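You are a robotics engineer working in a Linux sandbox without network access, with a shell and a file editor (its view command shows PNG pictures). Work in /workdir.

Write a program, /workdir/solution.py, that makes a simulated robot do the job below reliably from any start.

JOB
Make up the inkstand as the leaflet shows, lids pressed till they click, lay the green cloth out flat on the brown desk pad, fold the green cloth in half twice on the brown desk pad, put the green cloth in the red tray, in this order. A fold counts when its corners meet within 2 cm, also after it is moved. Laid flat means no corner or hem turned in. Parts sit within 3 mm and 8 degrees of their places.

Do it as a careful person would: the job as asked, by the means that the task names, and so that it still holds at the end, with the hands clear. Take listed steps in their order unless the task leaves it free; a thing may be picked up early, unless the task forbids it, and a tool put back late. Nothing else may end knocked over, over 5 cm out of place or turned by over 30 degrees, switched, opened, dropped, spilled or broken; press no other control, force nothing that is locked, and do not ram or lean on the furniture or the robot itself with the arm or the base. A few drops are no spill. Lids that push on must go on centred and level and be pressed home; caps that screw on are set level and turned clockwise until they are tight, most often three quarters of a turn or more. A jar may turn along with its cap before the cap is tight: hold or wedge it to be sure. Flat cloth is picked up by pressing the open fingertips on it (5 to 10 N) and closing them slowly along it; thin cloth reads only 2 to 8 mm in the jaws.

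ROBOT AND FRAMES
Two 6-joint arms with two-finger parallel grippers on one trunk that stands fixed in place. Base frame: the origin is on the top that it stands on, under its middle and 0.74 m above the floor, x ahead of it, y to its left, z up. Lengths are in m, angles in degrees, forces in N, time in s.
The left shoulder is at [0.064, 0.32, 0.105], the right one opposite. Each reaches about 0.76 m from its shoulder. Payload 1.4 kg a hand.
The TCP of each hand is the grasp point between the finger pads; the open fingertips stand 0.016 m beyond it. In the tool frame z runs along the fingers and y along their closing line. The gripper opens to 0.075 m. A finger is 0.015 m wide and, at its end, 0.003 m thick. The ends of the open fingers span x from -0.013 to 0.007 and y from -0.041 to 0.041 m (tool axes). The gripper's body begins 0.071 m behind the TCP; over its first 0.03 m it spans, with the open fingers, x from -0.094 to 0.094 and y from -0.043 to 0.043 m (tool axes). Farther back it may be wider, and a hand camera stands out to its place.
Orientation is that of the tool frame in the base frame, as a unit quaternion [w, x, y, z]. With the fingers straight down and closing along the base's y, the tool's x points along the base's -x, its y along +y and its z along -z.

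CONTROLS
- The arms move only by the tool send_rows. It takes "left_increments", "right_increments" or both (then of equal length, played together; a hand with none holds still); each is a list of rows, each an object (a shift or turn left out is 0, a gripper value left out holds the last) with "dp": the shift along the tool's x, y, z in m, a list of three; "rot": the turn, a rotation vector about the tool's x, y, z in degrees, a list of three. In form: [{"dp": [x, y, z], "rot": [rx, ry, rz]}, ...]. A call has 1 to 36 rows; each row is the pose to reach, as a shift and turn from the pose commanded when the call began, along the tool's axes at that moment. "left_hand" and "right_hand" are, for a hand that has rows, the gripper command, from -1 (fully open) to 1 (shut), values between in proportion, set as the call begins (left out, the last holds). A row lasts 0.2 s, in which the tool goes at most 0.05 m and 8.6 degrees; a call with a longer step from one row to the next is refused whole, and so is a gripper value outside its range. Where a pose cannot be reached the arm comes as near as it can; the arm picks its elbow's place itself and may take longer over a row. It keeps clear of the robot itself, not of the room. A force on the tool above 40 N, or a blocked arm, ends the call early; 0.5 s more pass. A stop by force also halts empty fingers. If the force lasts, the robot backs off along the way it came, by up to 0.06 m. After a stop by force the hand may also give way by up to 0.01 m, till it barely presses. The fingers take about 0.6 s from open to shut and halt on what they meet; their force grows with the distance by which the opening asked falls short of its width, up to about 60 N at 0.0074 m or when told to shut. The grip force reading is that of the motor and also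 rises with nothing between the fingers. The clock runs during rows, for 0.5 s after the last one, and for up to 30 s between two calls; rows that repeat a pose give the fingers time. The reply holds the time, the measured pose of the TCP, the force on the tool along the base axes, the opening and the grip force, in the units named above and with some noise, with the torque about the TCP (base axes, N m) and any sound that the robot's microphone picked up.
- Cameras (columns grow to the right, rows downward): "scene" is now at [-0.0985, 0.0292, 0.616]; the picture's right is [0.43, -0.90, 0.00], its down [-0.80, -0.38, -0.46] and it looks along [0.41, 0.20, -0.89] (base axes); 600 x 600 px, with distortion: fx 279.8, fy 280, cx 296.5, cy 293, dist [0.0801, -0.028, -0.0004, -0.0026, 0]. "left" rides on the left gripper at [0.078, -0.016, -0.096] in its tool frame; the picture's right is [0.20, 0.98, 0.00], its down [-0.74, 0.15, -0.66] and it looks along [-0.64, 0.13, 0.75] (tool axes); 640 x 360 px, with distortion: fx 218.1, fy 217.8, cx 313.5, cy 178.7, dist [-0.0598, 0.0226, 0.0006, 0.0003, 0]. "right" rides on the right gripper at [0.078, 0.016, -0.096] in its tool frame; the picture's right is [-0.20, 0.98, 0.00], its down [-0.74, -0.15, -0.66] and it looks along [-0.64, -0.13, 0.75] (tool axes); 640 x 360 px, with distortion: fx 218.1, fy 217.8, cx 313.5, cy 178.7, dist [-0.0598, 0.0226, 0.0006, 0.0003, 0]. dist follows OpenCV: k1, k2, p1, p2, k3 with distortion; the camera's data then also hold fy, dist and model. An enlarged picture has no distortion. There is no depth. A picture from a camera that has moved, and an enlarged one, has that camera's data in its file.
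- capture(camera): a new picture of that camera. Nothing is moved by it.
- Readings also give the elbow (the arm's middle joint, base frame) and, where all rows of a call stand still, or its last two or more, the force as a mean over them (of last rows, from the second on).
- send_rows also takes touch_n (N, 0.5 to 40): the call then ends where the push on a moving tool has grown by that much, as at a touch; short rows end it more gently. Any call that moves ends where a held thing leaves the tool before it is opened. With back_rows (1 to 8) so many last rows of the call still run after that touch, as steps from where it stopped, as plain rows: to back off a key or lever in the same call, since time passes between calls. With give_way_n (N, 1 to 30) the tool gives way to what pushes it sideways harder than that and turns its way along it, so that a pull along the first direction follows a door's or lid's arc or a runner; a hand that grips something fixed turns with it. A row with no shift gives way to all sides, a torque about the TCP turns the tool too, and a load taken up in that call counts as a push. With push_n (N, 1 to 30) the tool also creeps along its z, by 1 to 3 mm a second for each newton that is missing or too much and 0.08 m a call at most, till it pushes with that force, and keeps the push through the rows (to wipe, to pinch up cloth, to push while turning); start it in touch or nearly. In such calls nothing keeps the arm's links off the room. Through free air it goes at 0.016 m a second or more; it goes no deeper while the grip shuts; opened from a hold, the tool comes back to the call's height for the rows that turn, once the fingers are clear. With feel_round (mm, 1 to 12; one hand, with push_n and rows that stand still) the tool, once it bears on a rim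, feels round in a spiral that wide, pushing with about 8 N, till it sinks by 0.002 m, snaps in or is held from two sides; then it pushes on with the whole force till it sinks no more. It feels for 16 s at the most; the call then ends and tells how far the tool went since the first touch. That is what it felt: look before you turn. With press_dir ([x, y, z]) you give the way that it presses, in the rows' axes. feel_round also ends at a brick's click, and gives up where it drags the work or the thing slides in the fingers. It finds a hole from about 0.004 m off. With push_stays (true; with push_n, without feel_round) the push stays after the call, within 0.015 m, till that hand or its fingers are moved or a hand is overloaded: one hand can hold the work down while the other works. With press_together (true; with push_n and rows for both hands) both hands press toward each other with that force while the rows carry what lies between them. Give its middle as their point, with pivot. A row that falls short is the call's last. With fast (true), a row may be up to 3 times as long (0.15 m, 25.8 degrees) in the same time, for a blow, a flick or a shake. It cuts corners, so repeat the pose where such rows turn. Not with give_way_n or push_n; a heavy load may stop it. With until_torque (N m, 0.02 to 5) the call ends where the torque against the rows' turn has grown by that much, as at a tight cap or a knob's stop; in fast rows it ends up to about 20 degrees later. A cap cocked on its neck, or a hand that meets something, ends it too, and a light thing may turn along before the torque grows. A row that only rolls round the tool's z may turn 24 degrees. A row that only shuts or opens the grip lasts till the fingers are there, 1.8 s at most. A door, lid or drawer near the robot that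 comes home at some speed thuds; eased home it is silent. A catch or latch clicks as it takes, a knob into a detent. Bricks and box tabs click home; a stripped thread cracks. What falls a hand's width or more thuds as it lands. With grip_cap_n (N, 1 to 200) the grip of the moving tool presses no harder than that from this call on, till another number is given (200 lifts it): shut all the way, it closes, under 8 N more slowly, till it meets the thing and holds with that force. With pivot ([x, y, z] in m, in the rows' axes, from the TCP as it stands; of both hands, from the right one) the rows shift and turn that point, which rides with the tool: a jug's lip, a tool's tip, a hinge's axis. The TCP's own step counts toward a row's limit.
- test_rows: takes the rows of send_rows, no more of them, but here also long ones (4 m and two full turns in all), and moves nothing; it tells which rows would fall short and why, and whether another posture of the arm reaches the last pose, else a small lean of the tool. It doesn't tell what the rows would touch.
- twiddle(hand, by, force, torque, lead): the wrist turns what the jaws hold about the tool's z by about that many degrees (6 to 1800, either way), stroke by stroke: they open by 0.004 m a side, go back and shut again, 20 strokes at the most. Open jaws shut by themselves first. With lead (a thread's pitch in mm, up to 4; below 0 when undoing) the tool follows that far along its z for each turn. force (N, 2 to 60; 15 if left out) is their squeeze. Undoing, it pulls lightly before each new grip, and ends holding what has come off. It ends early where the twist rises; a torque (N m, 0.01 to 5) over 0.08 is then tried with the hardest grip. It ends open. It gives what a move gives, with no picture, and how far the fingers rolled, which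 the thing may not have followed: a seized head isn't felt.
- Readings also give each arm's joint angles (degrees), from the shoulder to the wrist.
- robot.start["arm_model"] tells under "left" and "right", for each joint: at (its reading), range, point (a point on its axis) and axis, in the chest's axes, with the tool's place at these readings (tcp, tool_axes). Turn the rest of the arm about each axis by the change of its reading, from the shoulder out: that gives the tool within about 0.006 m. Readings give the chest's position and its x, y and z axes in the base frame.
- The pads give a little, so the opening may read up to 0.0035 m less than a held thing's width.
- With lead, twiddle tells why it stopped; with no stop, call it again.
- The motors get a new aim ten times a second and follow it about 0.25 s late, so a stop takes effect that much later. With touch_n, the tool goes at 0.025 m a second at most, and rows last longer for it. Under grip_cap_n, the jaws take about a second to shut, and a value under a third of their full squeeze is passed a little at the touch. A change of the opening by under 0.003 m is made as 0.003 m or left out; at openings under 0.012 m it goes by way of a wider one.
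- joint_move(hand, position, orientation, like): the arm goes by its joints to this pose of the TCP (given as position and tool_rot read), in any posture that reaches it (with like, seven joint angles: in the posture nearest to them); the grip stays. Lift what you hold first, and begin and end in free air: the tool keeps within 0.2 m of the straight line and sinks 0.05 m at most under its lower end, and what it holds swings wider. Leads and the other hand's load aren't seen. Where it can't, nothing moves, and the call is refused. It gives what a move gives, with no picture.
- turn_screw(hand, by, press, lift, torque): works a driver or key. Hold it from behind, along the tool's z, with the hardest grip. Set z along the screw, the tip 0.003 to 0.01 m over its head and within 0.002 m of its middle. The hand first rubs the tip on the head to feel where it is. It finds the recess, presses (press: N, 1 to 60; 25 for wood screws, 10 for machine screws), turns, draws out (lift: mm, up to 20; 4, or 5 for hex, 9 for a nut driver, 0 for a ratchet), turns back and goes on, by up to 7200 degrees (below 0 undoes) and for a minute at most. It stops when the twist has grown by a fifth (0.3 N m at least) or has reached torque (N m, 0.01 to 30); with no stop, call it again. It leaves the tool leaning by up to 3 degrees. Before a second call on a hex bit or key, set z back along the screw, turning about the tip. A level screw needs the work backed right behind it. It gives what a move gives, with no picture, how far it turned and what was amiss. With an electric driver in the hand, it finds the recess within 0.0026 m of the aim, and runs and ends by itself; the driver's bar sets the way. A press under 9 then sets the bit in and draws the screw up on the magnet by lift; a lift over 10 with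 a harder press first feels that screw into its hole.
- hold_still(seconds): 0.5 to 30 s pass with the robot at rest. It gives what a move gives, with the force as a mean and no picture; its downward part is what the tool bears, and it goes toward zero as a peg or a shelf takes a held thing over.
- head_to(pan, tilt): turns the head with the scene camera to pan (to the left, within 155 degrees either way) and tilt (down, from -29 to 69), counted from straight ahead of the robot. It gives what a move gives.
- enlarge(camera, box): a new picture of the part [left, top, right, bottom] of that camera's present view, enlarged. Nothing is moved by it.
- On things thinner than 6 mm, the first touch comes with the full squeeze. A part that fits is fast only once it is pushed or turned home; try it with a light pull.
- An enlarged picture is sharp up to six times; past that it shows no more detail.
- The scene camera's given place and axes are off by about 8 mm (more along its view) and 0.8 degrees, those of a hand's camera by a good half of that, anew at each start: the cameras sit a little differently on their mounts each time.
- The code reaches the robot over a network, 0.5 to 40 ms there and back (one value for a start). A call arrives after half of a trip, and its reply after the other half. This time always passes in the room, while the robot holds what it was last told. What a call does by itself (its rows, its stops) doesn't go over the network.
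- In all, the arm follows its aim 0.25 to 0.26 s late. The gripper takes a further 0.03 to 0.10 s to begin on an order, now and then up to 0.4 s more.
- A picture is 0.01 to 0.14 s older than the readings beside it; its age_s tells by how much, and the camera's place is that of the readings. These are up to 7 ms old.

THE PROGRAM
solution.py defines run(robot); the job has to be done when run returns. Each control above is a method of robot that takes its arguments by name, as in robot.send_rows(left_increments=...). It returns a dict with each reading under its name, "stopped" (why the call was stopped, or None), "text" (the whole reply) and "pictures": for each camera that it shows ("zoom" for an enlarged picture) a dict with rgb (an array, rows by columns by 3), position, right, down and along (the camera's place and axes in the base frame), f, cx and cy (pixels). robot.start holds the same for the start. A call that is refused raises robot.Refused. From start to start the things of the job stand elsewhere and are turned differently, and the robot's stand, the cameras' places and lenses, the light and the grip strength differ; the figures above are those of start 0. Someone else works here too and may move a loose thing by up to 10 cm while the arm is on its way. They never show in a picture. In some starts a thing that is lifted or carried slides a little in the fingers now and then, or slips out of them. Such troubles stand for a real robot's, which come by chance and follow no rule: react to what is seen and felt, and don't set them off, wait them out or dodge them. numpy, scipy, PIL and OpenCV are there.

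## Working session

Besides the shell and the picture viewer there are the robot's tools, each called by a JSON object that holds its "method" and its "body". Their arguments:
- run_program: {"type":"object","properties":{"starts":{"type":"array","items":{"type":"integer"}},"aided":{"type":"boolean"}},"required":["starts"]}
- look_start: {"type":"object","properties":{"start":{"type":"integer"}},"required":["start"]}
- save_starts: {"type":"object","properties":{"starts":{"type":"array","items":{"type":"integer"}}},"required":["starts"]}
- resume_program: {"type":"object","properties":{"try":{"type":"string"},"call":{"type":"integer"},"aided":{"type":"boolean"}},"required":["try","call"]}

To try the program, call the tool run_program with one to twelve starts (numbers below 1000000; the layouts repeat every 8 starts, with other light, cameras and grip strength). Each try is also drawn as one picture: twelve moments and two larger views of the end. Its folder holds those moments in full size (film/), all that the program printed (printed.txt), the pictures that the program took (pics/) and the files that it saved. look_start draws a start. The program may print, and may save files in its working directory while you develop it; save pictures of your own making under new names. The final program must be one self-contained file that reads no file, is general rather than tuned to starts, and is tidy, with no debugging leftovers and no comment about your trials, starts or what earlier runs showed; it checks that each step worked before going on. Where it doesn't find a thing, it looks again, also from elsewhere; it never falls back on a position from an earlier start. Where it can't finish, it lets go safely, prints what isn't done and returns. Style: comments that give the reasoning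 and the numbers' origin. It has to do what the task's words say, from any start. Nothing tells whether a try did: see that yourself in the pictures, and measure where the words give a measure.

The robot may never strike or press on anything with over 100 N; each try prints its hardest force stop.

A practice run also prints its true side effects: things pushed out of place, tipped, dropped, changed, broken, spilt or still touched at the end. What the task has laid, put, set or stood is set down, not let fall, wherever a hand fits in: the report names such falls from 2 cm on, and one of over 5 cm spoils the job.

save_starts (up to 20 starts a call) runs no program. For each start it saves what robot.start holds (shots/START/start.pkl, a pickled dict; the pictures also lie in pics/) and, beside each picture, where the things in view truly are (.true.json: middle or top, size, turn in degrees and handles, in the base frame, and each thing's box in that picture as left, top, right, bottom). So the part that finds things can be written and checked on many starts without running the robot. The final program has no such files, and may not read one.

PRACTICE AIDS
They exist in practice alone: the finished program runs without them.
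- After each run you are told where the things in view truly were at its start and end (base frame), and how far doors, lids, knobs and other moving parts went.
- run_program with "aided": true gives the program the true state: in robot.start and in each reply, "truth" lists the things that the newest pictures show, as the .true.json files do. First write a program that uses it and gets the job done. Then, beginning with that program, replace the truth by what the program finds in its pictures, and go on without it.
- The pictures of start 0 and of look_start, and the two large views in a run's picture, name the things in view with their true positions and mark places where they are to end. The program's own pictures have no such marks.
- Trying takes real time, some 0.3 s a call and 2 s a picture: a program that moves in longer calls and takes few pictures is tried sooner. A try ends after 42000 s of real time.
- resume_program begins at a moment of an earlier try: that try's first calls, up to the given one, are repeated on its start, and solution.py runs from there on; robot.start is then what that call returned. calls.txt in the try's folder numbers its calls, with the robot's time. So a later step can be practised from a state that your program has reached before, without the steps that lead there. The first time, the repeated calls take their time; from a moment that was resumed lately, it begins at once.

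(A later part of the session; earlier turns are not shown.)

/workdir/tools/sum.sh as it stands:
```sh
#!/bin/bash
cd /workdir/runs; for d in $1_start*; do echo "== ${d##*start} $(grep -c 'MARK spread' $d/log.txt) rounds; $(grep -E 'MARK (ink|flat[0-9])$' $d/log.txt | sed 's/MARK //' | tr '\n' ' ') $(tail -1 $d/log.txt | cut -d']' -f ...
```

{"method": "run_program", "body": {"starts": [36,38,40,42,45,47,48,49,50,51,52,53], "aided": true}}

```text
start 36: the program ran to its end; ended at 2005 s after 1066 calls; force stops 0; side effects: none; picture: runs/095_start36/film.png
truly, at the start (base frame, m): inkstand base middle [0.097, 0.565, 0.015], turned 79.0 degrees; inkwell middle [0.264, 0.61, 0.027], turned 95.0 degrees; pen socket middle [0.358, 0.501, 0.022], turned 90.0 degrees; desk pen middle [0.336, 0.45, 0.066], turned 90.0 degrees; inkwell middle [0.336, 0.61, 0.027], turned 86.0 degrees; pen socket middle [0.242, 0.501, 0.022], turned 90.0 degrees; desk pen middle [0.264, 0.45, 0.066], turned 90.0 degrees; sand shaker middle [0.3, 0.501, 0.028], turned 90.0 degrees; inkwell lid middle [0.336, 0.55, 0.015], turned 90.0 degrees; inkwell lid middle [0.264, 0.55, 0.015], turned 90.0 degrees; green cloth middle [0.185, 0.217, 0.025], its own corners [[0.276, 0.157, 0.006], [0.256, 0.236, 0.001], [0.128, 0.3, 0.001], [0.152, 0.144, 0.001]], 18% lying open; brown desk pad top [0.2, 0.215, 0.0], turned 90.0 degrees; red tray inside top [0.287, -0.12, 0.005], turned 97.0 degrees; red tray middle [0.287, -0.12, 0.011], turned 97.0 degrees; inkstand leaflet middle [-0.144, 0.504, 0.133], turned 88.0 degrees; inkstand parts tray middle [0.3, 0.535, 0.019], turned 90.0 degrees
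truly, at the end (base frame, m): inkstand base middle [0.097, 0.565, 0.015], turned 79.0 degrees; inkwell middle [0.088, 0.517, 0.034], turned 79.0 degrees; pen socket middle [0.115, 0.661, 0.029], turned 87.0 degrees; desk pen middle [0.077, 0.471, 0.079], turned 157.0 degrees; inkwell middle [0.105, 0.611, 0.034], turned 79.0 degrees; pen socket middle [0.079, 0.469, 0.029], turned 127.0 degrees; desk pen middle [0.116, 0.662, 0.079], turned 134.0 degrees; sand shaker middle [0.096, 0.565, 0.035], turned 91.0 degrees; inkwell lid middle [0.105, 0.611, 0.056], turned 79.0 degrees; inkwell lid middle [0.088, 0.517, 0.056], turned 163.0 degrees; green cloth middle [0.258, 0.21, 0.002], its own corners [[0.108, 0.044, 0.001], [0.409, 0.08, 0.008], [0.395, 0.372, 0.014], [0.108, 0.361, 0.001]], 95% lying open; brown desk pad top [0.2, 0.215, 0.0], turned 90.0 degrees; red tray inside top [0.287, -0.12, 0.005], turned 97.0 degrees; inkstand parts tray middle [0.3, 0.535, 0.019], turned 90.0 degrees; red tray middle [0.287, -0.12, 0.011], turned 97.0 degrees

start 38: the program ran to its end; ended at 1018 s after 583 calls; force stops 0; side effects: none; picture: runs/095_start38/film.png
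truly, at the start (base frame, m): inkstand base middle [0.123, 0.567, 0.015], turned 90.0 degrees; inkwell middle [0.281, 0.623, 0.027], turned 93.0 degrees; pen socket middle [0.371, 0.512, 0.022], turned 88.0 degrees; desk pen middle [0.348, 0.461, 0.066], turned 88.0 degrees; inkwell middle [0.353, 0.621, 0.027], turned 84.0 degrees; pen socket middle [0.256, 0.515, 0.022], turned 88.0 degrees; desk pen middle [0.276, 0.463, 0.066], turned 88.0 degrees; sand shaker middle [0.314, 0.513, 0.028], turned 88.0 degrees; inkwell lid middle [0.351, 0.561, 0.015], turned 88.0 degrees; inkwell lid middle [0.279, 0.563, 0.015], turned 88.0 degrees; green cloth middle [0.185, 0.217, 0.025], its own corners [[0.276, 0.157, 0.006], [0.256, 0.236, 0.001], [0.128, 0.3, 0.001], [0.152, 0.144, 0.001]], 18% lying open; brown desk pad top [0.2, 0.215, 0.0], turned 90.0 degrees; red tray inside top [0.269, -0.143, 0.005], turned 74.0 degrees; inkstand parts tray middle [0.315, 0.547, 0.019], turned 88.0 degrees; red tray middle [0.269, -0.143, 0.011], turned 74.0 degrees; inkstand leaflet middle [-0.158, 0.525, 0.133], turned 80.0 degrees
truly, at the end (base frame, m): inkstand base middle [0.123, 0.567, 0.015], turned 90.0 degrees; inkwell middle [0.123, 0.518, 0.034], turned 90.0 degrees; pen socket middle [0.123, 0.665, 0.029], turned 84.0 degrees; desk pen middle [0.125, 0.469, 0.079], turned 131.0 degrees; inkwell middle [0.123, 0.614, 0.034], turned 90.0 degrees; pen socket middle [0.124, 0.468, 0.029], turned 123.0 degrees; desk pen middle [0.121, 0.663, 0.079], turned 132.0 degrees; sand shaker middle [0.123, 0.566, 0.035], turned 95.0 degrees; inkwell lid middle [0.123, 0.518, 0.056], turned 112.0 degrees; inkwell lid middle [0.123, 0.614, 0.056], turned 159.0 degrees; green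 cloth middle [0.286, -0.144, 0.01], its own corners [[0.335, -0.228, 0.006], [0.345, -0.215, 0.007], [0.335, -0.234, 0.006], [0.346, -0.225, 0.006]], 26% lying open; brown desk pad top [0.2, 0.215, 0.0], turned 90.0 degrees; red tray inside top [0.269, -0.143, 0.005], turned 74.0 degrees; inkstand parts tray middle [0.315, 0.547, 0.019], turned 89.0 degrees; red tray middle [0.269, -0.143, 0.011], turned 74.0 degrees

start 40: the program ran to its end; ended at 1802 s after 997 calls; force stops 0; side effects: none; picture: runs/095_start40/film.png
truly, at the start (base frame, m): inkstand base middle [0.11, 0.538, 0.015], turned 94.0 degrees; inkwell middle [0.278, 0.632, 0.027], turned 97.0 degrees; pen socket middle [0.374, 0.525, 0.022], turned 92.0 degrees; desk pen middle [0.354, 0.474, 0.066], turned 92.0 degrees; inkwell middle [0.349, 0.634, 0.027], turned 88.0 degrees; pen socket middle [0.259, 0.522, 0.022], turned 92.0 degrees; desk pen middle [0.285, 0.471, 0.066], turned 93.0 degrees; sand shaker middle [0.317, 0.524, 0.028], turned 92.0 degrees; inkwell lid middle [0.351, 0.574, 0.015], turned 92.0 degrees; inkwell lid middle [0.279, 0.571, 0.015], turned 92.0 degrees; green cloth middle [0.185, 0.217, 0.025], its own corners [[0.276, 0.157, 0.006], [0.256, 0.236, 0.001], [0.128, 0.3, 0.001], [0.152, 0.144, 0.001]], 18% lying open; brown desk pad top [0.2, 0.215, 0.0], turned 90.0 degrees; red tray inside top [0.235, -0.137, 0.005], turned 90.0 degrees; inkstand leaflet middle [-0.139, 0.569, 0.133], turned 78.0 degrees; red tray middle [0.235, -0.137, 0.011], turned 90.0 degrees; inkstand parts tray middle [0.316, 0.558, 0.019], turned 92.0 degrees
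truly, at the end (base frame, m): inkstand base middle [0.11, 0.538, 0.015], turned 94.0 degrees; inkwell middle [0.113, 0.49, 0.034], turned 93.0 degrees; pen socket middle [0.104, 0.636, 0.029], turned 90.0 degrees; desk pen middle [0.116, 0.442, 0.079], turned 147.0 degrees; inkwell middle [0.107, 0.586, 0.034], turned 92.0 degrees; pen socket middle [0.117, 0.44, 0.029], turned 103.0 degrees; desk pen middle [0.105, 0.634, 0.079], turned 137.0 degrees; sand shaker middle [0.11, 0.539, 0.035], turned 89.0 degrees; inkwell lid middle [0.113, 0.49, 0.056], turned 164.0 degrees; inkwell lid middle [0.107, 0.586, 0.056], turned 161.0 degrees; green cloth middle [0.249, -0.135, 0.012], its own corners [[0.318, -0.212, 0.006], [0.31, -0.219, 0.01], [0.32, -0.211, 0.009], [0.319, -0.208, 0.006]], 25% lying open; brown desk pad top [0.2, 0.215, 0.0], turned 90.0 degrees; red tray inside top [0.235, -0.137, 0.005], turned 90.0 degrees; inkstand parts tray middle [0.316, 0.558, 0.019], turned 92.0 degrees; red tray middle [0.235, -0.137, 0.011], turned 90.0 degrees

start 42: the program ran to its end; ended at 2002 s after 1116 calls; force stops 0; side effects: none; picture: runs/095_start42/film.png
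truly, at the start (base frame, m): inkstand base middle [0.108, 0.549, 0.015], turned 91.0 degrees; inkwell middle [0.267, 0.623, 0.027], turned 97.0 degrees; pen socket middle [0.364, 0.516, 0.022], turned 92.0 degrees; desk pen middle [0.344, 0.465, 0.066], turned 92.0 degrees; inkwell middle [0.339, 0.625, 0.027], turned 88.0 degrees; pen socket middle [0.249, 0.513, 0.022], turned 92.0 degrees; desk pen middle [0.272, 0.463, 0.066], turned 92.0 degrees; sand shaker middle [0.307, 0.515, 0.028], turned 92.0 degrees; inkwell lid middle [0.341, 0.565, 0.015], turned 92.0 degrees; inkwell lid middle [0.269, 0.563, 0.015], turned 92.0 degrees; green cloth middle [0.185, 0.217, 0.025], its own corners [[0.276, 0.157, 0.006], [0.256, 0.236, 0.001], [0.128, 0.3, 0.001], [0.152, 0.144, 0.001]], 18% lying open; brown desk pad top [0.2, 0.215, 0.0], turned 90.0 degrees; red tray inside top [0.275, -0.128, 0.005], turned 69.0 degrees; red tray middle [0.275, -0.128, 0.011], turned 69.0 degrees; inkstand leaflet middle [-0.145, 0.495, 0.133], turned 89.0 degrees; inkstand parts tray middle [0.306, 0.549, 0.019], turned 92.0 degrees
truly, at the end (base frame, m): inkstand base middle [0.108, 0.549, 0.015], turned 91.0 degrees; inkwell middle [0.11, 0.5, 0.034], turned 91.0 degrees; pen socket middle [0.106, 0.648, 0.029], turned 88.0 degrees; desk pen middle [0.109, 0.454, 0.079], turned 156.0 degrees; inkwell middle [0.107, 0.597, 0.034], turned 92.0 degrees; pen socket middle [0.111, 0.452, 0.029], turned 135.0 degrees; desk pen middle [0.103, 0.645, 0.079], turned 137.0 degrees; sand shaker middle [0.108, 0.548, 0.035], turned 90.0 degrees; inkwell lid middle [0.107, 0.597, 0.056], turned 120.0 degrees; inkwell lid middle [0.11, 0.5, 0.056], turned 156.0 degrees; green cloth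 middle [0.387, 0.147, 0.003], its own corners [[0.461, 0.073, -0.003], [0.446, 0.087, 0.001], [0.462, 0.073, -0.005], [0.46, 0.072, 0.011]], 26% lying open; brown desk pad top [0.2, 0.215, 0.0], turned 90.0 degrees; red tray inside top [0.275, -0.128, 0.005], turned 69.0 degrees; red tray middle [0.275, -0.128, 0.011], turned 69.0 degrees; inkstand parts tray middle [0.306, 0.548, 0.019], turned 92.0 degrees

start 45: the program ran to its end; ended at 1022 s after 583 calls; force stops 0; side effects: none; picture: runs/095_start45/film.png
truly, at the start (base frame, m): inkstand base middle [0.112, 0.537, 0.015], turned 93.0 degrees; inkwell middle [0.264, 0.61, 0.027], turned 95.0 degrees; pen socket middle [0.358, 0.501, 0.022], turned 90.0 degrees; desk pen middle [0.336, 0.45, 0.066], turned 90.0 degrees; inkwell middle [0.336, 0.61, 0.027], turned 86.0 degrees; pen socket middle [0.242, 0.501, 0.022], turned 90.0 degrees; desk pen middle [0.264, 0.45, 0.066], turned 90.0 degrees; sand shaker middle [0.3, 0.501, 0.028], turned 90.0 degrees; inkwell lid middle [0.336, 0.55, 0.015], turned 90.0 degrees; inkwell lid middle [0.264, 0.55, 0.015], turned 90.0 degrees; green cloth middle [0.185, 0.217, 0.025], its own corners [[0.276, 0.157, 0.006], [0.256, 0.236, 0.001], [0.128, 0.3, 0.001], [0.152, 0.144, 0.001]], 18% lying open; brown desk pad top [0.2, 0.215, 0.0], turned 90.0 degrees; red tray inside top [0.273, -0.152, 0.005], turned 83.0 degrees; inkstand parts tray middle [0.3, 0.535, 0.019], turned 90.0 degrees; red tray middle [0.273, -0.152, 0.011], turned 83.0 degrees; inkstand leaflet middle [-0.114, 0.584, 0.133], turned 88.0 degrees
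truly, at the end (base frame, m): inkstand base middle [0.112, 0.537, 0.015], turned 93.0 degrees; inkwell middle [0.115, 0.489, 0.034], turned 93.0 degrees; pen socket middle [0.107, 0.635, 0.029], turned 86.0 degrees; desk pen middle [0.12, 0.439, 0.079], turned 149.0 degrees; inkwell middle [0.109, 0.584, 0.034], turned 93.0 degrees; pen socket middle [0.119, 0.439, 0.029], turned 131.0 degrees; desk pen middle [0.106, 0.633, 0.079], turned 135.0 degrees; sand shaker middle [0.113, 0.536, 0.035], turned 87.0 degrees; inkwell lid middle [0.109, 0.584, 0.056], turned 138.0 degrees; inkwell lid middle [0.115, 0.489, 0.056], turned 154.0 degrees; green cloth middle [0.286, -0.156, 0.008], its own corners [[0.351, -0.237, 0.007], [0.355, -0.236, 0.007], [0.353, -0.236, 0.006], [0.354, -0.234, 0.01]], 26% lying open; brown desk pad top [0.2, 0.215, 0.0], turned 90.0 degrees; red tray inside top [0.273, -0.152, 0.005], turned 83.0 degrees; red tray middle [0.273, -0.152, 0.011], turned 83.0 degrees; inkstand parts tray middle [0.3, 0.535, 0.019], turned 90.0 degrees

start 47: the program ran to its end; ended at 1653 s after 926 calls; force stops 0; side effects: none; picture: runs/095_start47/film.png
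truly, at the start (base frame, m): inkstand base middle [0.102, 0.561, 0.015], turned 79.0 degrees; inkwell middle [0.264, 0.61, 0.027], turned 95.0 degrees; pen socket middle [0.358, 0.501, 0.022], turned 90.0 degrees; desk pen middle [0.336, 0.45, 0.066], turned 90.0 degrees; inkwell middle [0.336, 0.61, 0.027], turned 86.0 degrees; pen socket middle [0.242, 0.501, 0.022], turned 90.0 degrees; desk pen middle [0.264, 0.45, 0.066], turned 90.0 degrees; sand shaker middle [0.3, 0.501, 0.028], turned 90.0 degrees; inkwell lid middle [0.336, 0.55, 0.015], turned 90.0 degrees; inkwell lid middle [0.264, 0.55, 0.015], turned 90.0 degrees; green cloth middle [0.185, 0.217, 0.025], its own corners [[0.276, 0.157, 0.006], [0.256, 0.236, 0.001], [0.128, 0.3, 0.001], [0.152, 0.144, 0.001]], 18% lying open; brown desk pad top [0.2, 0.215, 0.0], turned 90.0 degrees; red tray inside top [0.303, -0.144, 0.005], turned 93.0 degrees; red tray middle [0.303, -0.144, 0.011], turned 93.0 degrees; inkstand parts tray middle [0.3, 0.535, 0.019], turned 90.0 degrees; inkstand leaflet middle [-0.151, 0.446, 0.133], turned 94.0 degrees
truly, at the end (base frame, m): inkstand base middle [0.102, 0.561, 0.015], turned 79.0 degrees; inkwell middle [0.093, 0.514, 0.034], turned 79.0 degrees; pen socket middle [0.084, 0.465, 0.029], turned 109.0 degrees; desk pen middle [0.084, 0.467, 0.079], turned 154.0 degrees; inkwell middle [0.111, 0.609, 0.034], turned 79.0 degrees; pen socket middle [0.122, 0.658, 0.029], turned 102.0 degrees; desk pen middle [0.122, 0.658, 0.079], turned 134.0 degrees; sand shaker middle [0.102, 0.561, 0.035], turned 91.0 degrees; inkwell lid middle [0.111, 0.609, 0.056], turned 149.0 degrees; inkwell lid middle [0.093, 0.514, 0.056], turned 160.0 degrees; green cloth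 middle [0.318, -0.145, 0.012], its own corners [[0.398, -0.208, 0.007], [0.394, -0.184, 0.009], [0.399, -0.207, 0.008], [0.403, -0.202, 0.006]], 25% lying open; brown desk pad top [0.2, 0.215, 0.0], turned 90.0 degrees; red tray inside top [0.303, -0.144, 0.005], turned 93.0 degrees; red tray middle [0.303, -0.144, 0.011], turned 93.0 degrees; inkstand parts tray middle [0.3, 0.535, 0.019], turned 90.0 degrees

start 48: the program ran to its end; ended at 2002 s after 1069 calls; force stops 0; side effects: none; picture: runs/095_start48/film.png
truly, at the start (base frame, m): inkstand base middle [0.11, 0.538, 0.015], turned 94.0 degrees; inkwell middle [0.278, 0.631, 0.027], turned 97.0 degrees; pen socket middle [0.375, 0.525, 0.022], turned 92.0 degrees; desk pen middle [0.355, 0.474, 0.066], turned 92.0 degrees; inkwell middle [0.35, 0.634, 0.027], turned 88.0 degrees; pen socket middle [0.259, 0.522, 0.022], turned 92.0 degrees; desk pen middle [0.283, 0.471, 0.066], turned 92.0 degrees; sand shaker middle [0.317, 0.524, 0.028], turned 92.0 degrees; inkwell lid middle [0.351, 0.574, 0.015], turned 92.0 degrees; inkwell lid middle [0.279, 0.571, 0.015], turned 92.0 degrees; green cloth middle [0.185, 0.217, 0.025], its own corners [[0.276, 0.157, 0.006], [0.256, 0.236, 0.001], [0.128, 0.3, 0.001], [0.152, 0.144, 0.001]], 18% lying open; brown desk pad top [0.2, 0.215, 0.0], turned 90.0 degrees; red tray inside top [0.235, -0.137, 0.005], turned 90.0 degrees; inkstand leaflet middle [-0.139, 0.569, 0.133], turned 78.0 degrees; red tray middle [0.235, -0.137, 0.011], turned 90.0 degrees; inkstand parts tray middle [0.316, 0.558, 0.019], turned 92.0 degrees
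truly, at the end (base frame, m): inkstand base middle [0.11, 0.538, 0.015], turned 94.0 degrees; inkwell middle [0.113, 0.49, 0.034], turned 93.0 degrees; pen socket middle [0.104, 0.637, 0.029], turned 87.0 degrees; desk pen middle [0.117, 0.44, 0.079], turned 147.0 degrees; inkwell middle [0.108, 0.586, 0.034], turned 93.0 degrees; pen socket middle [0.117, 0.44, 0.029], turned 111.0 degrees; desk pen middle [0.106, 0.634, 0.079], turned 137.0 degrees; sand shaker middle [0.11, 0.538, 0.035], turned 88.0 degrees; inkwell lid middle [0.113, 0.49, 0.056], turned 163.0 degrees; inkwell lid middle [0.108, 0.586, 0.056], turned 160.0 degrees; green cloth middle [0.284, 0.203, 0.003], its own corners [[0.152, 0.333, 0.015], [0.181, 0.065, 0.031], [0.449, 0.063, 0.0], [0.408, 0.372, 0.001]], 84% lying open; brown desk pad top [0.2, 0.215, 0.0], turned 90.0 degrees; red tray inside top [0.235, -0.137, 0.005], turned 90.0 degrees; inkstand parts tray middle [0.316, 0.558, 0.019], turned 92.0 degrees; red tray middle [0.235, -0.137, 0.011], turned 90.0 degrees

start 49: the program ran to its end; ended at 2002 s after 1082 calls; force stops 0; side effects: none; picture: runs/095_start49/film.png
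truly, at the start (base frame, m): inkstand base middle [0.113, 0.559, 0.015], turned 86.0 degrees; inkwell middle [0.294, 0.633, 0.027], turned 88.0 degrees; pen socket middle [0.374, 0.513, 0.022], turned 83.0 degrees; desk pen middle [0.346, 0.465, 0.066], turned 83.0 degrees; inkwell middle [0.366, 0.624, 0.027], turned 79.0 degrees; pen socket middle [0.26, 0.527, 0.022], turned 83.0 degrees; desk pen middle [0.275, 0.474, 0.066], turned 83.0 degrees; sand shaker middle [0.317, 0.52, 0.028], turned 83.0 degrees; inkwell lid middle [0.358, 0.564, 0.015], turned 83.0 degrees; inkwell lid middle [0.287, 0.573, 0.015], turned 83.0 degrees; green cloth middle [0.185, 0.217, 0.025], its own corners [[0.276, 0.157, 0.006], [0.256, 0.236, 0.001], [0.128, 0.3, 0.001], [0.152, 0.144, 0.001]], 18% lying open; brown desk pad top [0.2, 0.215, 0.0], turned 90.0 degrees; red tray inside top [0.264, -0.156, 0.005], turned 95.0 degrees; red tray middle [0.264, -0.156, 0.011], turned 95.0 degrees; inkstand parts tray middle [0.321, 0.554, 0.019], turned 83.0 degrees; inkstand leaflet middle [-0.153, 0.447, 0.133], turned 82.0 degrees
truly, at the end (base frame, m): inkstand base middle [0.113, 0.559, 0.015], turned 86.0 degrees; inkwell middle [0.11, 0.512, 0.034], turned 86.0 degrees; pen socket middle [0.12, 0.657, 0.029], turned 90.0 degrees; desk pen middle [0.105, 0.46, 0.079], turned 139.0 degrees; inkwell middle [0.116, 0.607, 0.034], turned 86.0 degrees; pen socket middle [0.107, 0.462, 0.029], turned 129.0 degrees; desk pen middle [0.12, 0.658, 0.079], turned 121.0 degrees; sand shaker middle [0.113, 0.559, 0.035], turned 96.0 degrees; inkwell lid middle [0.11, 0.512, 0.056], turned 170.0 degrees; inkwell lid middle [0.116, 0.607, 0.056], turned 153.0 degrees; green cloth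 middle [0.308, 0.124, 0.006], its own corners [[0.227, 0.061, 0.008], [0.231, 0.045, 0.007], [0.23, 0.054, 0.01], [0.231, 0.068, 0.006]], 25% lying open; brown desk pad top [0.2, 0.215, 0.0], turned 90.0 degrees; red tray inside top [0.264, -0.156, 0.005], turned 95.0 degrees; red tray middle [0.264, -0.156, 0.011], turned 95.0 degrees; inkstand parts tray middle [0.321, 0.554, 0.019], turned 83.0 degrees

start 50: the program ran to its end; ended at 2001 s after 1106 calls; force stops 0; side effects: none; picture: runs/095_start50/film.png
truly, at the start (base frame, m): inkstand base middle [0.108, 0.549, 0.015], turned 91.0 degrees; inkwell middle [0.267, 0.623, 0.027], turned 97.0 degrees; pen socket middle [0.364, 0.516, 0.022], turned 92.0 degrees; desk pen middle [0.344, 0.465, 0.066], turned 92.0 degrees; inkwell middle [0.339, 0.625, 0.027], turned 88.0 degrees; pen socket middle [0.249, 0.513, 0.022], turned 92.0 degrees; desk pen middle [0.272, 0.463, 0.066], turned 92.0 degrees; sand shaker middle [0.307, 0.515, 0.028], turned 92.0 degrees; inkwell lid middle [0.341, 0.565, 0.015], turned 92.0 degrees; inkwell lid middle [0.269, 0.563, 0.015], turned 92.0 degrees; green cloth middle [0.185, 0.217, 0.025], its own corners [[0.276, 0.157, 0.006], [0.256, 0.236, 0.001], [0.128, 0.3, 0.001], [0.152, 0.144, 0.001]], 18% lying open; brown desk pad top [0.2, 0.215, 0.0], turned 90.0 degrees; red tray inside top [0.275, -0.128, 0.005], turned 69.0 degrees; red tray middle [0.275, -0.128, 0.011], turned 69.0 degrees; inkstand leaflet middle [-0.145, 0.495, 0.133], turned 89.0 degrees; inkstand parts tray middle [0.306, 0.549, 0.019], turned 92.0 degrees
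truly, at the end (base frame, m): inkstand base middle [0.108, 0.549, 0.015], turned 91.0 degrees; inkwell middle [0.109, 0.501, 0.034], turned 91.0 degrees; pen socket middle [0.111, 0.451, 0.029], turned 86.0 degrees; desk pen middle [0.11, 0.454, 0.079], turned 153.0 degrees; inkwell middle [0.108, 0.596, 0.034], turned 91.0 degrees; pen socket middle [0.106, 0.647, 0.029], turned 124.0 degrees; desk pen middle [0.107, 0.647, 0.079], turned 137.0 degrees; sand shaker middle [0.109, 0.548, 0.035], turned 88.0 degrees; inkwell lid middle [0.108, 0.596, 0.056], turned 119.0 degrees; inkwell lid middle [0.109, 0.501, 0.056], turned 153.0 degrees; green cloth middle [0.259, 0.208, 0.001], its own corners [[0.11, 0.048, 0.001], [0.101, 0.35, 0.017], [0.405, 0.373, 0.003], [0.424, 0.061, 0.001]], 98% lying open; brown desk pad top [0.2, 0.215, 0.0], turned 90.0 degrees; red tray inside top [0.275, -0.128, 0.005], turned 69.0 degrees; inkstand parts tray middle [0.306, 0.549, 0.019], turned 92.0 degrees; red tray middle [0.275, -0.128, 0.011], turned 69.0 degrees

start 51: the program ran to its end; ended at 2003 s after 1090 calls; force stops 0; side effects: signing cloth is still touched; picture: runs/095_start51/film.png
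truly, at the start (base frame, m): inkstand base middle [0.092, 0.551, 0.015], turned 105.0 degrees; inkwell middle [0.281, 0.644, 0.027], turned 92.0 degrees; pen socket middle [0.368, 0.53, 0.022], turned 87.0 degrees; desk pen middle [0.344, 0.481, 0.066], turned 87.0 degrees; inkwell middle [0.353, 0.64, 0.027], turned 83.0 degrees; pen socket middle [0.253, 0.537, 0.022], turned 87.0 degrees; desk pen middle [0.272, 0.485, 0.066], turned 87.0 degrees; sand shaker middle [0.311, 0.534, 0.028], turned 87.0 degrees; inkwell lid middle [0.349, 0.581, 0.015], turned 87.0 degrees; inkwell lid middle [0.278, 0.584, 0.015], turned 87.0 degrees; green cloth middle [0.185, 0.217, 0.025], its own corners [[0.276, 0.157, 0.006], [0.256, 0.236, 0.001], [0.128, 0.3, 0.001], [0.152, 0.144, 0.001]], 18% lying open; brown desk pad top [0.2, 0.215, 0.0], turned 90.0 degrees; red tray inside top [0.245, -0.132, 0.005], turned 84.0 degrees; inkstand parts tray middle [0.313, 0.568, 0.019], turned 87.0 degrees; red tray middle [0.245, -0.132, 0.011], turned 84.0 degrees; inkstand leaflet middle [-0.14, 0.514, 0.133], turned 88.0 degrees
truly, at the end (base frame, m): inkstand base middle [0.092, 0.551, 0.015], turned 105.0 degrees; inkwell middle [0.106, 0.504, 0.034], turned 105.0 degrees; pen socket middle [0.067, 0.646, 0.029], turned 108.0 degrees; desk pen middle [0.117, 0.459, 0.079], turned 144.0 degrees; inkwell middle [0.08, 0.598, 0.034], turned 105.0 degrees; pen socket middle [0.119, 0.456, 0.029], turned 125.0 degrees; desk pen middle [0.068, 0.644, 0.079], turned 134.0 degrees; sand shaker middle [0.092, 0.55, 0.035], turned 105.0 degrees; inkwell lid middle [0.08, 0.598, 0.056], turned 178.0 degrees; inkwell lid middle [0.106, 0.504, 0.056], turned 126.0 degrees; green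 cloth middle [0.305, 0.205, 0.003], its own corners [[0.46, 0.089, -0.005], [0.416, 0.326, 0.017], [0.214, 0.317, 0.013], [0.216, 0.062, 0.001]], 75% lying open; brown desk pad top [0.2, 0.215, 0.0], turned 90.0 degrees; red tray inside top [0.245, -0.132, 0.005], turned 84.0 degrees; inkstand parts tray middle [0.313, 0.567, 0.019], turned 87.0 degrees; red tray middle [0.245, -0.132, 0.011], turned 84.0 degrees

start 52: the program ran to its end; ended at 2002 s after 1112 calls; force stops 0; side effects: none; picture: runs/095_start52/film.png
truly, at the start (base frame, m): inkstand base middle [0.097, 0.565, 0.015], turned 79.0 degrees; inkwell middle [0.264, 0.61, 0.027], turned 95.0 degrees; pen socket middle [0.358, 0.501, 0.022], turned 90.0 degrees; desk pen middle [0.336, 0.45, 0.066], turned 90.0 degrees; inkwell middle [0.336, 0.61, 0.027], turned 86.0 degrees; pen socket middle [0.242, 0.501, 0.022], turned 90.0 degrees; desk pen middle [0.264, 0.45, 0.066], turned 90.0 degrees; sand shaker middle [0.3, 0.501, 0.028], turned 90.0 degrees; inkwell lid middle [0.336, 0.55, 0.015], turned 90.0 degrees; inkwell lid middle [0.264, 0.55, 0.015], turned 90.0 degrees; green cloth middle [0.185, 0.217, 0.025], its own corners [[0.276, 0.157, 0.006], [0.256, 0.236, 0.001], [0.128, 0.3, 0.001], [0.152, 0.144, 0.001]], 18% lying open; brown desk pad top [0.2, 0.215, 0.0], turned 90.0 degrees; red tray inside top [0.287, -0.12, 0.005], turned 97.0 degrees; red tray middle [0.287, -0.12, 0.011], turned 97.0 degrees; inkstand leaflet middle [-0.144, 0.504, 0.133], turned 88.0 degrees; inkstand parts tray middle [0.3, 0.535, 0.019], turned 90.0 degrees
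truly, at the end (base frame, m): inkstand base middle [0.097, 0.565, 0.015], turned 79.0 degrees; inkwell middle [0.088, 0.518, 0.034], turned 79.0 degrees; pen socket middle [0.116, 0.661, 0.029], turned 87.0 degrees; desk pen middle [0.079, 0.469, 0.079], turned 157.0 degrees; inkwell middle [0.105, 0.612, 0.034], turned 79.0 degrees; pen socket middle [0.079, 0.469, 0.029], turned 128.0 degrees; desk pen middle [0.117, 0.661, 0.079], turned 135.0 degrees; sand shaker middle [0.096, 0.564, 0.035], turned 92.0 degrees; inkwell lid middle [0.105, 0.612, 0.056], turned 80.0 degrees; inkwell lid middle [0.088, 0.518, 0.056], turned 47.0 degrees; green cloth middle [0.314, 0.217, 0.004], its own corners [[0.461, 0.078, -0.004], [0.453, 0.268, 0.005], [0.181, 0.253, 0.02], [0.24, 0.083, 0.001]], 64% lying open; brown desk pad top [0.2, 0.215, 0.0], turned 90.0 degrees; red tray inside top [0.287, -0.12, 0.005], turned 97.0 degrees; inkstand parts tray middle [0.3, 0.535, 0.019], turned 90.0 degrees; red tray middle [0.287, -0.12, 0.011], turned 97.0 degrees

start 53: the program ran to its end; ended at 2000 s after 1090 calls; force stops 0; side effects: signing cloth is still touched; picture: runs/095_start53/film.png
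truly, at the start (base frame, m): inkstand base middle [0.112, 0.537, 0.015], turned 93.0 degrees; inkwell middle [0.264, 0.61, 0.027], turned 95.0 degrees; pen socket middle [0.358, 0.501, 0.022], turned 90.0 degrees; desk pen middle [0.336, 0.45, 0.066], turned 90.0 degrees; inkwell middle [0.336, 0.61, 0.027], turned 86.0 degrees; pen socket middle [0.242, 0.501, 0.022], turned 90.0 degrees; desk pen middle [0.264, 0.45, 0.066], turned 90.0 degrees; sand shaker middle [0.3, 0.501, 0.028], turned 90.0 degrees; inkwell lid middle [0.336, 0.55, 0.015], turned 90.0 degrees; inkwell lid middle [0.264, 0.55, 0.015], turned 90.0 degrees; green cloth middle [0.185, 0.217, 0.025], its own corners [[0.276, 0.157, 0.006], [0.256, 0.236, 0.001], [0.128, 0.3, 0.001], [0.152, 0.144, 0.001]], 18% lying open; brown desk pad top [0.2, 0.215, 0.0], turned 90.0 degrees; red tray inside top [0.273, -0.152, 0.005], turned 83.0 degrees; inkstand parts tray middle [0.3, 0.535, 0.019], turned 90.0 degrees; red tray middle [0.273, -0.152, 0.011], turned 83.0 degrees; inkstand leaflet middle [-0.114, 0.584, 0.133], turned 88.0 degrees
truly, at the end (base frame, m): inkstand base middle [0.112, 0.537, 0.015], turned 93.0 degrees; inkwell middle [0.116, 0.489, 0.034], turned 93.0 degrees; pen socket middle [0.107, 0.635, 0.029], turned 88.0 degrees; desk pen middle [0.117, 0.442, 0.079], turned 160.0 degrees; inkwell middle [0.109, 0.585, 0.034], turned 93.0 degrees; pen socket middle [0.119, 0.439, 0.029], turned 131.0 degrees; desk pen middle [0.107, 0.635, 0.079], turned 134.0 degrees; sand shaker middle [0.112, 0.537, 0.035], turned 87.0 degrees; inkwell lid middle [0.109, 0.585, 0.056], turned 121.0 degrees; inkwell lid middle [0.116, 0.489, 0.056], turned 154.0 degrees; green cloth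 middle [0.26, 0.169, 0.002], its own corners [[0.102, 0.098, 0.001], [0.108, 0.105, 0.011], [0.416, 0.09, 0.007], [0.414, 0.089, 0.001]], 51% lying open; brown desk pad top [0.2, 0.215, 0.0], turned 90.0 degrees; red tray inside top [0.273, -0.152, 0.005], turned 83.0 degrees; red tray middle [0.273, -0.152, 0.011], turned 83.0 degrees; inkstand parts tray middle [0.3, 0.535, 0.019], turned 90.0 degrees
```

```bash
cd /workdir; cp -r src src_094; tools/sum.sh 094 | cut -c1-330; python3 tools/folds.py 094
```

```text
== *  rounds;  grep: 094_start*/log.txt: No such file or directory
grep: 094_start*/log.txt: No such file or directory
tail: cannot open '094_start*/log.txt' for reading: No such file or directory
grep: 094_start*/log.txt: No such file or directory
```

```bash
cd /workdir; mv src_094 src_095 2>/dev/null; ls -d src_0*; tools/sum.sh 095 | cut -c1-420; python3 tools/folds.py 095
```

```text
src_068
src_073
src_078
src_088
src_095
== 36 29 rounds; [222 348s] ink  [1066 2005s
[244 398s] a hand does not hold the cloth [pull_open, pinch, check_hold]
[278 472s] stopped in row 19 (right hand): the held thing left the tool [pull_open, carry_between, carry, travel]
[297 514s] a hand does not hold the cloth [pull_open, pinch, check_hold]
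[321 558s] a hand does not hold the cloth [pull_open, pinch, check_hold]
[444 790s] a hand does not hold the cloth [hang_out, take_far_edge, scoop, check_hold]
[476 858s] stopped in row 4 (left hand): the held thing left the tool [pull_open, pinch, move, follow]
[544 987s] stopped in row 16 (right hand): the held thing left the tool [pull_open, tauten, carry, travel]
[609 1116s] stopped in row 4 (left hand): the held thing left the tool [pull_open, pinch, move, follow]
[795 1497s] a hand does not hold the cloth [pull_open, pinch, check_hold]
[883 1660s] stopped in row 4 (right hand): the held thing left the tool [pull_open, pinch, move, follow]
[923 1719s] a hand does not hold the cloth [hang_out, take_far_edge, scoop, check_hold]
[1053 1977s] the cloth does not come to lie flat [spread_out]
== 38 8 rounds; [225 346s] ink [415 729s] flat4  [583 1018s
[259 411s] stopped in row 4 (right hand): the held thing left the tool [pull_open, tauten, carry, travel]
[278 455s] stopped in row 5 (right hand): the held thing left the tool [pull_open, pinch, move, follow]
== 40 23 rounds; [224 343s] ink [813 1484s] flat4  [997 1802s
[246 392s] stopped in row 3 (right hand): the held thing left the tool [pull_open, pinch, move, follow]
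[271 447s] a hand does not hold the cloth [pull_open, pinch, check_hold]
[298 495s] a hand does not hold the cloth [pull_open, pinch, check_hold]
[325 546s] a hand does not hold the cloth [pull_open, pinch, check_hold]
[353 600s] a pose was out of reach [pull_open, tauten, carry, travel]
[372 640s] the arms would meet [pull_open, pinch, set_down, travel]
[397 692s] stopped in row 4 (left hand): the held thing left the tool [pull_open, pinch, move, follow]
[424 739s] a hand does not hold the cloth [pull_open, pinch, check_hold]
[452 788s] a hand does not hold the cloth [pull_open, pinch, check_hold]
[480 837s] a hand does not hold the cloth [pull_open, pinch, check_hold]
[507 891s] a hand does not hold the cloth [pull_open, pinch, check_hold]
[535 944s] stopped in row 4 (left hand): the held thing left the tool [pull_open, pinch, move, follow]
== 42 22 rounds; [223 348s] ink [957 1720s] flat4  [1116 2002s
[258 418s] stopped in row 23 (right hand): the held thing left the tool [pull_open, tauten, carry, travel]
[287 484s] stopped in row 4 (left hand): the held thing left the tool [pull_open, pinch, move, follow]
[314 536s] stopped in row 5 (left hand): the held thing left the tool [pull_open, pinch, move, follow]
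[342 587s] a hand does not hold the cloth [pull_open, pinch, check_hold]
[369 636s] stopped in row 6 (left hand): the held thing left the tool [pull_open, pinch, move, follow]
[592 1047s] a hand does not hold the cloth [pull_open, pinch, check_hold]
[1116 2002s] FAILED SystemError(time cap) [(main, 2372), (do_job, 2358), (stow, 2322), (take_far_edge, 2068), (scoop, 1976), (trav
== 45 8 rounds; [225 344s] ink [413 730s] flat4  [583 1022s
[280 467s] a hand does not hold the cloth [pull_open, pinch, check_hold]
== 47 18 rounds; [230 357s] ink [612 1091s] flat4 [757 1356s] flat3  [926 1653s
[301 500s] a hand does not hold the cloth [pull_open, pinch, check_hold]
[329 552s] stopped in row 14 (right hand): the held thing left the tool [pull_open, tauten, carry, travel]
[402 695s] stopped in row 5 (left hand): the held thing left the tool [pull_open, carry_between, carry, travel]
[458 809s] stopped in row 3 (right hand): the held thing left the tool [pull_open, pinch, move, follow]
[482 850s] stopped in row 3 (left hand): the held thing left the tool [pull_open, pinch, move, follow]
[509 896s] stopped in row 6 (left hand): the held thing left the tool [pull_open, pinch, move, follow]
[648 1150s] a hand does not hold the cloth [fold_once, check_hold]
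== 48 27 rounds; [223 347s] ink  [1069 2002s
[315 548s] a hand does not hold the cloth [pull_open, pinch, check_hold]
[749 1389s] a hand does not hold the cloth [pull_open, pinch, check_hold]
[899 1669s] stopped in row 4 (left hand): the held thing left the tool [pull_open, pinch, move, follow]
[1069 2002s] FAILED SystemError(time cap) [(main, 2372), (do_job, 2353), (spread_out, 2216), (inspect, 2027), (PATCH, 2441), (__in
== 49 24 rounds; [225 348s] ink [844 1598s] flat4 [973 1818s] flat3  [1082 2002s
[259 416s] stopped in row 22 (right hand): the held thing left the tool [pull_open, tauten, carry, travel]
[288 476s] a hand does not hold the cloth [pull_open, pinch, check_hold]
[346 588s] a hand does not hold the cloth [pull_open, pinch, check_hold]
[438 776s] stopped in row 20 (left hand): the held thing left the tool [pull_open, tauten, carry, travel]
[467 830s] stopped in row 5 (left hand): the held thing left the tool [pull_open, pinch, move, follow]
[499 887s] stopped in row 3 (left hand): the held thing left the tool [pull_open, tauten, carry_between, carry, travel]
[527 947s] stopped in row 5 (right hand): the held thing left the tool [pull_open, pinch, move, follow]
[882 1658s] the lower half does not lie smooth [fold_once]
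[1082 2002s] FAILED SystemError(time cap) [(main, 2372), (do_job, 2356), (fold_again, 2313), (inspect, 2026), (step_aside, 1066), 
== 50 25 rounds; [228 356s] ink  [1106 2001s
[634 1126s] a hand does not hold the cloth [pull_open, pinch, check_hold]
[826 1476s] a hand does not hold the cloth [pull_open, pinch, check_hold]
[1106 2001s] FAILED SystemError(time cap) [(main, 2372), (do_job, 2353), (spread_out, 2229), (hang_out, 2183), (take_far_edge, 206
== 51 26 rounds; [223 343s] ink [355 590s] flat4  [1090 2003s
[467 778s] the corners of the second fold do not meet [fold_again]
[491 817s] a hand does not hold the cloth [pull_open, pinch, check_hold]
[508 855s] a hand does not hold the cloth [pull_open, pinch, check_hold]
[532 896s] a hand does not hold the cloth [pull_open, pinch, check_hold]
[564 962s] a hand does not hold the cloth [pull_open, tauten, check_hold]
[625 1096s] stopped in row 14 (left hand): the held thing left the tool [pull_open, tauten, carry, travel]
[873 1562s] stopped in row 3 (left hand): the held thing left the tool [pull_open, carry_between, carry, travel]
[892 1600s] stopped in row 3 (right hand): the held thing left the tool [pull_open, pinch, move, follow]
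[1027 1863s] a hand does not hold the cloth [hang_out, take_far_edge, scoop, check_hold]
[1090 2003s] FAILED SystemError(time cap) [(main, 2372), (do_job, 2353), (spread_out, 2229), (hang_out, 2183), (take_far_edge, 206
== 52 27 rounds; [221 336s] ink [601 1030s] flat4  [1110 2002s
[254 396s] stopped in row 3 (left hand): the held thing left the tool [pull_open, pinch, move, follow]
[283 451s] stopped in row 4 (left hand): the held thing left the tool [pull_open, tauten, carry, travel]
[301 491s] stopped in row 3 (right hand): the held thing left the tool [pull_open, pinch, move, follow]
[369 616s] a hand does not hold the cloth [pull_open, pinch, check_hold]
[463 778s] a hand does not hold the cloth [hang_out, take_far_edge, scoop, check_hold]
[573 978s] a hand does not hold the cloth [hang_out, check_hold]
[717 1220s] the corners of the second fold do not meet [fold_again]
[742 1261s] stopped in row 5 (left hand): the held thing left the tool [pull_open, pinch, move, follow]
[802 1394s] stopped in row 4 (left hand): the held thing left the tool [pull_open, pinch, move, follow]
[860 1520s] stopped in row 4 (right hand): the held thing left the tool [pull_open, pinch, move, follow]
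[874 1549s] a hand does not hold the cloth [pull_open, pinch, check_hold]
[891 1583s] the arms would meet [pull_open, pinch, set_down, travel]
== 53 28 rounds; [222 342s] ink [1030 1899s] flat4  [1090 2000s
[244 390s] stopped in row 5 (right hand): the held thing left the tool [pull_open, pinch, move, follow]
[270 436s] a hand does not hold the cloth [pull_open, pinch, check_hold]
[298 490s] stopped in row 9 (left hand): the held thing left the tool [pull_open, tauten, carry, travel]
[401 700s] a hand does not hold the cloth [pull_open, pinch, check_hold]
[415 728s] a hand does not hold the cloth [pull_open, pinch, check_hold]
[429 755s] a hand does not hold the cloth [pull_open, pinch, check_hold]
[791 1452s] a hand does not hold the cloth [pull_open, pinch, check_hold]
[1090 2000s] FAILED SystemError(time cap) [(main, 2372), (do_job, 2355), (turn_round, 2289), (slide, 1954), (lift_off, 1839), (shi
38 f1 r(-12, -4) l(  3,  2) | tn near(-12, -4) far(  3,  2) | dr ( -4,  8) ( -2, -4) | f2 10:( -4,  8)(  4,  4)( -4,  9) | sq 10:( -4,  8)(  4,  4)( -4,  9) | end 21:(-11, -3)( -1, 10)(-11, -9)
40 f1 r( -3, -3) l( -4, -1) | tn near( -3, -3) far( -4, -1) | dr ( -3,  3) ( -4, -2) | f2 19:( -4,  4)(  5,  9)( -2,  4) | sq 19:( -4,  4)(  5,  9)( -2,  4) | end 14:( -1, -4)( -9,-11)(  1, -3)
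42 f1 r(-18, 16) l( -4, -2) | tn near(-18, 16) far( -4, -2) | dr ( 15, 17) ( -2, -1) | f2 24:( 15, 17)(  2,  1)(  2,  4) | sq 24:( 15, 17)(  2,  1)(  2,  4)
45 f1 r(  1,  0) l( -6,  4) | tn near(  1,  0) far( -6,  4) | dr (  1, -2) (  5,  3) | f2 4:(  1, -2)( -1,  1)(  2,  0) | sq 4:(  1, -2)( -1,  1)(  2,  0) | end 5:(  2,  0)( -2, -1)(  1,  2)
47 f1 r( -9, -6) l(  2,  4) | tn near( -9, -6) far(  2,  4) | dr ( -5,  7) ( -2, -2) | f2 20:( -6,  7)(  7, 10)(-10, 11) | sq 20:( -6,  7)(  7, 10)(-10, 11) | end 24:( -5, -6)( -9, 18)( -4, -5)
49 f1 r(-10,  1) l(-12,  0) | tn near(-10,  1) far(-12,  0) | dr (  0, 11) (  3, 13)
51 f1 r(-12, -9) l( -3, -3) | tn near(-12, -9) far( -3, -3) | dr (-10, 13) ( -8, -3) | f2 30:(-18, 24)( -7, 12)(-13, 14)
52 f1 r(-27, -7) l(-30, -3) | tn near(-27, -7) far(-30, -3) | dr ( -5, 30) (  6, 24) | f2 73:( -6, 30)( 10, 73)(  3, 10)
53 f1 r( -7,  8) l(  0,  2)
```

```bash
cd /workdir && python3 tools/rounds.py 9 0.42 095_start48:4:27 095_start50:1:23 095_start53:8:28; python3 tools/fold1.py 095; grep -h -E "\] (half|again) \[" runs/095_*/log.txt | cut -c1-80
```

```text
(1737, 1440)
38 lead [10.] heldx (  0, 10) seen-true x ( -5, -1) y (  2,  5) turn  1 lowmov x (  2,  6) down x (-18,  5) fall x (  8,  4) END x (-12,  3) y ( -4,  2) off [10. -1.  3.  3.]
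40 lead [13.] heldx ( 17,  6) seen-true x ( -1,  1) y (  1, -1) turn  3 lowmov x (  7,  8) down x ( -1,  2) fall x (  5,  2) END x ( -3, -4) y ( -3, -1) off [12.  3.  0.  0.]
42 lead [14.] heldx (  1,  4) seen-true x (  8, -3) y (  5, -3) turn  2 lowmov x (  3,  1) down x (-17, -9) fall x (  2,  6) END x (-18, -4) y ( 16, -2) off [9. 1. 6. 1.]
45 lead [11.] heldx (  9, -5) seen-true x ( -5, -9) y (  3,  1) turn  0 lowmov x (  1,  2) down x ( -5,-12) fall x (  7,  8) END x (  1, -6) y (  0,  4) off [ 6.  3.  2. -0.]
47 lead [7.] heldx ( -3,  5) seen-true x ( -6, -3) y (  0, -2) turn  3 lowmov x (  7,  0) down x (-16,  0) fall x ( 14,  2) END x ( -9,  2) y ( -6,  4) off [10.  3.  6.  0.]
49 lead [7.] heldx ( -2, -7) seen-true x ( -4,-10) y (  3,  2) turn  4 lowmov x (  8, 10) down x (-15, -2) fall x ( 13,  0) END x (-10,-12) y (  1,  0) off [12.  3.  3. -3.]
51 lead [12.] heldx ( -2,  5) seen-true x (  3,  3) y (  6,  4) turn  3 lowmov x (  9,  7) down x (-19,  1) fall x ( 16,  3) END x (-12, -3) y ( -9, -3) off [10.  1.  6. -0.]
52 lead [10.] heldx (  5, -6) seen-true x ( 14, -3) y ( -2, -6) turn  5 lowmov x ( 39, 16) down x (  6,-25) fall x (  6, 11) END x (-27,-30) y ( -7, -3) off [ 9. 15.  2. 16.]
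53 lead [8.] heldx ( -6,  4) seen-true x ( -7, -6) y ( 10,  1) turn -3 lowmov x ( -1,  2) down x (-19, -2) fall x ( 11,  4) END x ( -7,  0) y (  8,  2) off [ 7. -1. 11.  3.]
[453 787s] half [0.3981 0.0605 0.3922 0.3614]
[456 791s] again [0.3956 0.0605 0.3907 0.3614]
[866 1569s] half [0.3963 0.0607 0.3787 0.3649]
[869 1572s] again [0.3956 0.0607 0.3792 0.3649]
[1010 1804s] half [0.3939 0.0377 0.3808 0.3397]
[1013 1808s] again [0.3858 0.0377 0.3805 0.3397]
[452 789s] half [0.3963 0.0459 0.394  0.3507]
[455 792s] again [0.3949 0.0459 0.397  0.3507]
[795 1415s] half [0.406  0.0614 0.3923 0.3615]
[798 1419s] again [0.4075 0.0614 0.3913 0.3615]
[1011 1877s] half [0.4004 0.0619 0.38   0.3669]
[1014 1881s] again [0.3947 0.0619 0.3857 0.3669]
[393 650s] half [0.4091 0.0735 0.3933 0.3753]
[396 654s] again [0.4109 0.0735 0.3958 0.3753]
[640 1090s] half [0.4149 0.0519 0.3908 0.3485]
[643 1094s] again [0.4137 0.0519 0.3876 0.3485]
[1068 1959s] half [0.3751 0.0465 0.3908 0.3467]
[1071 1962s] again [0.3765 0.0465 0.3927 0.3467]
```

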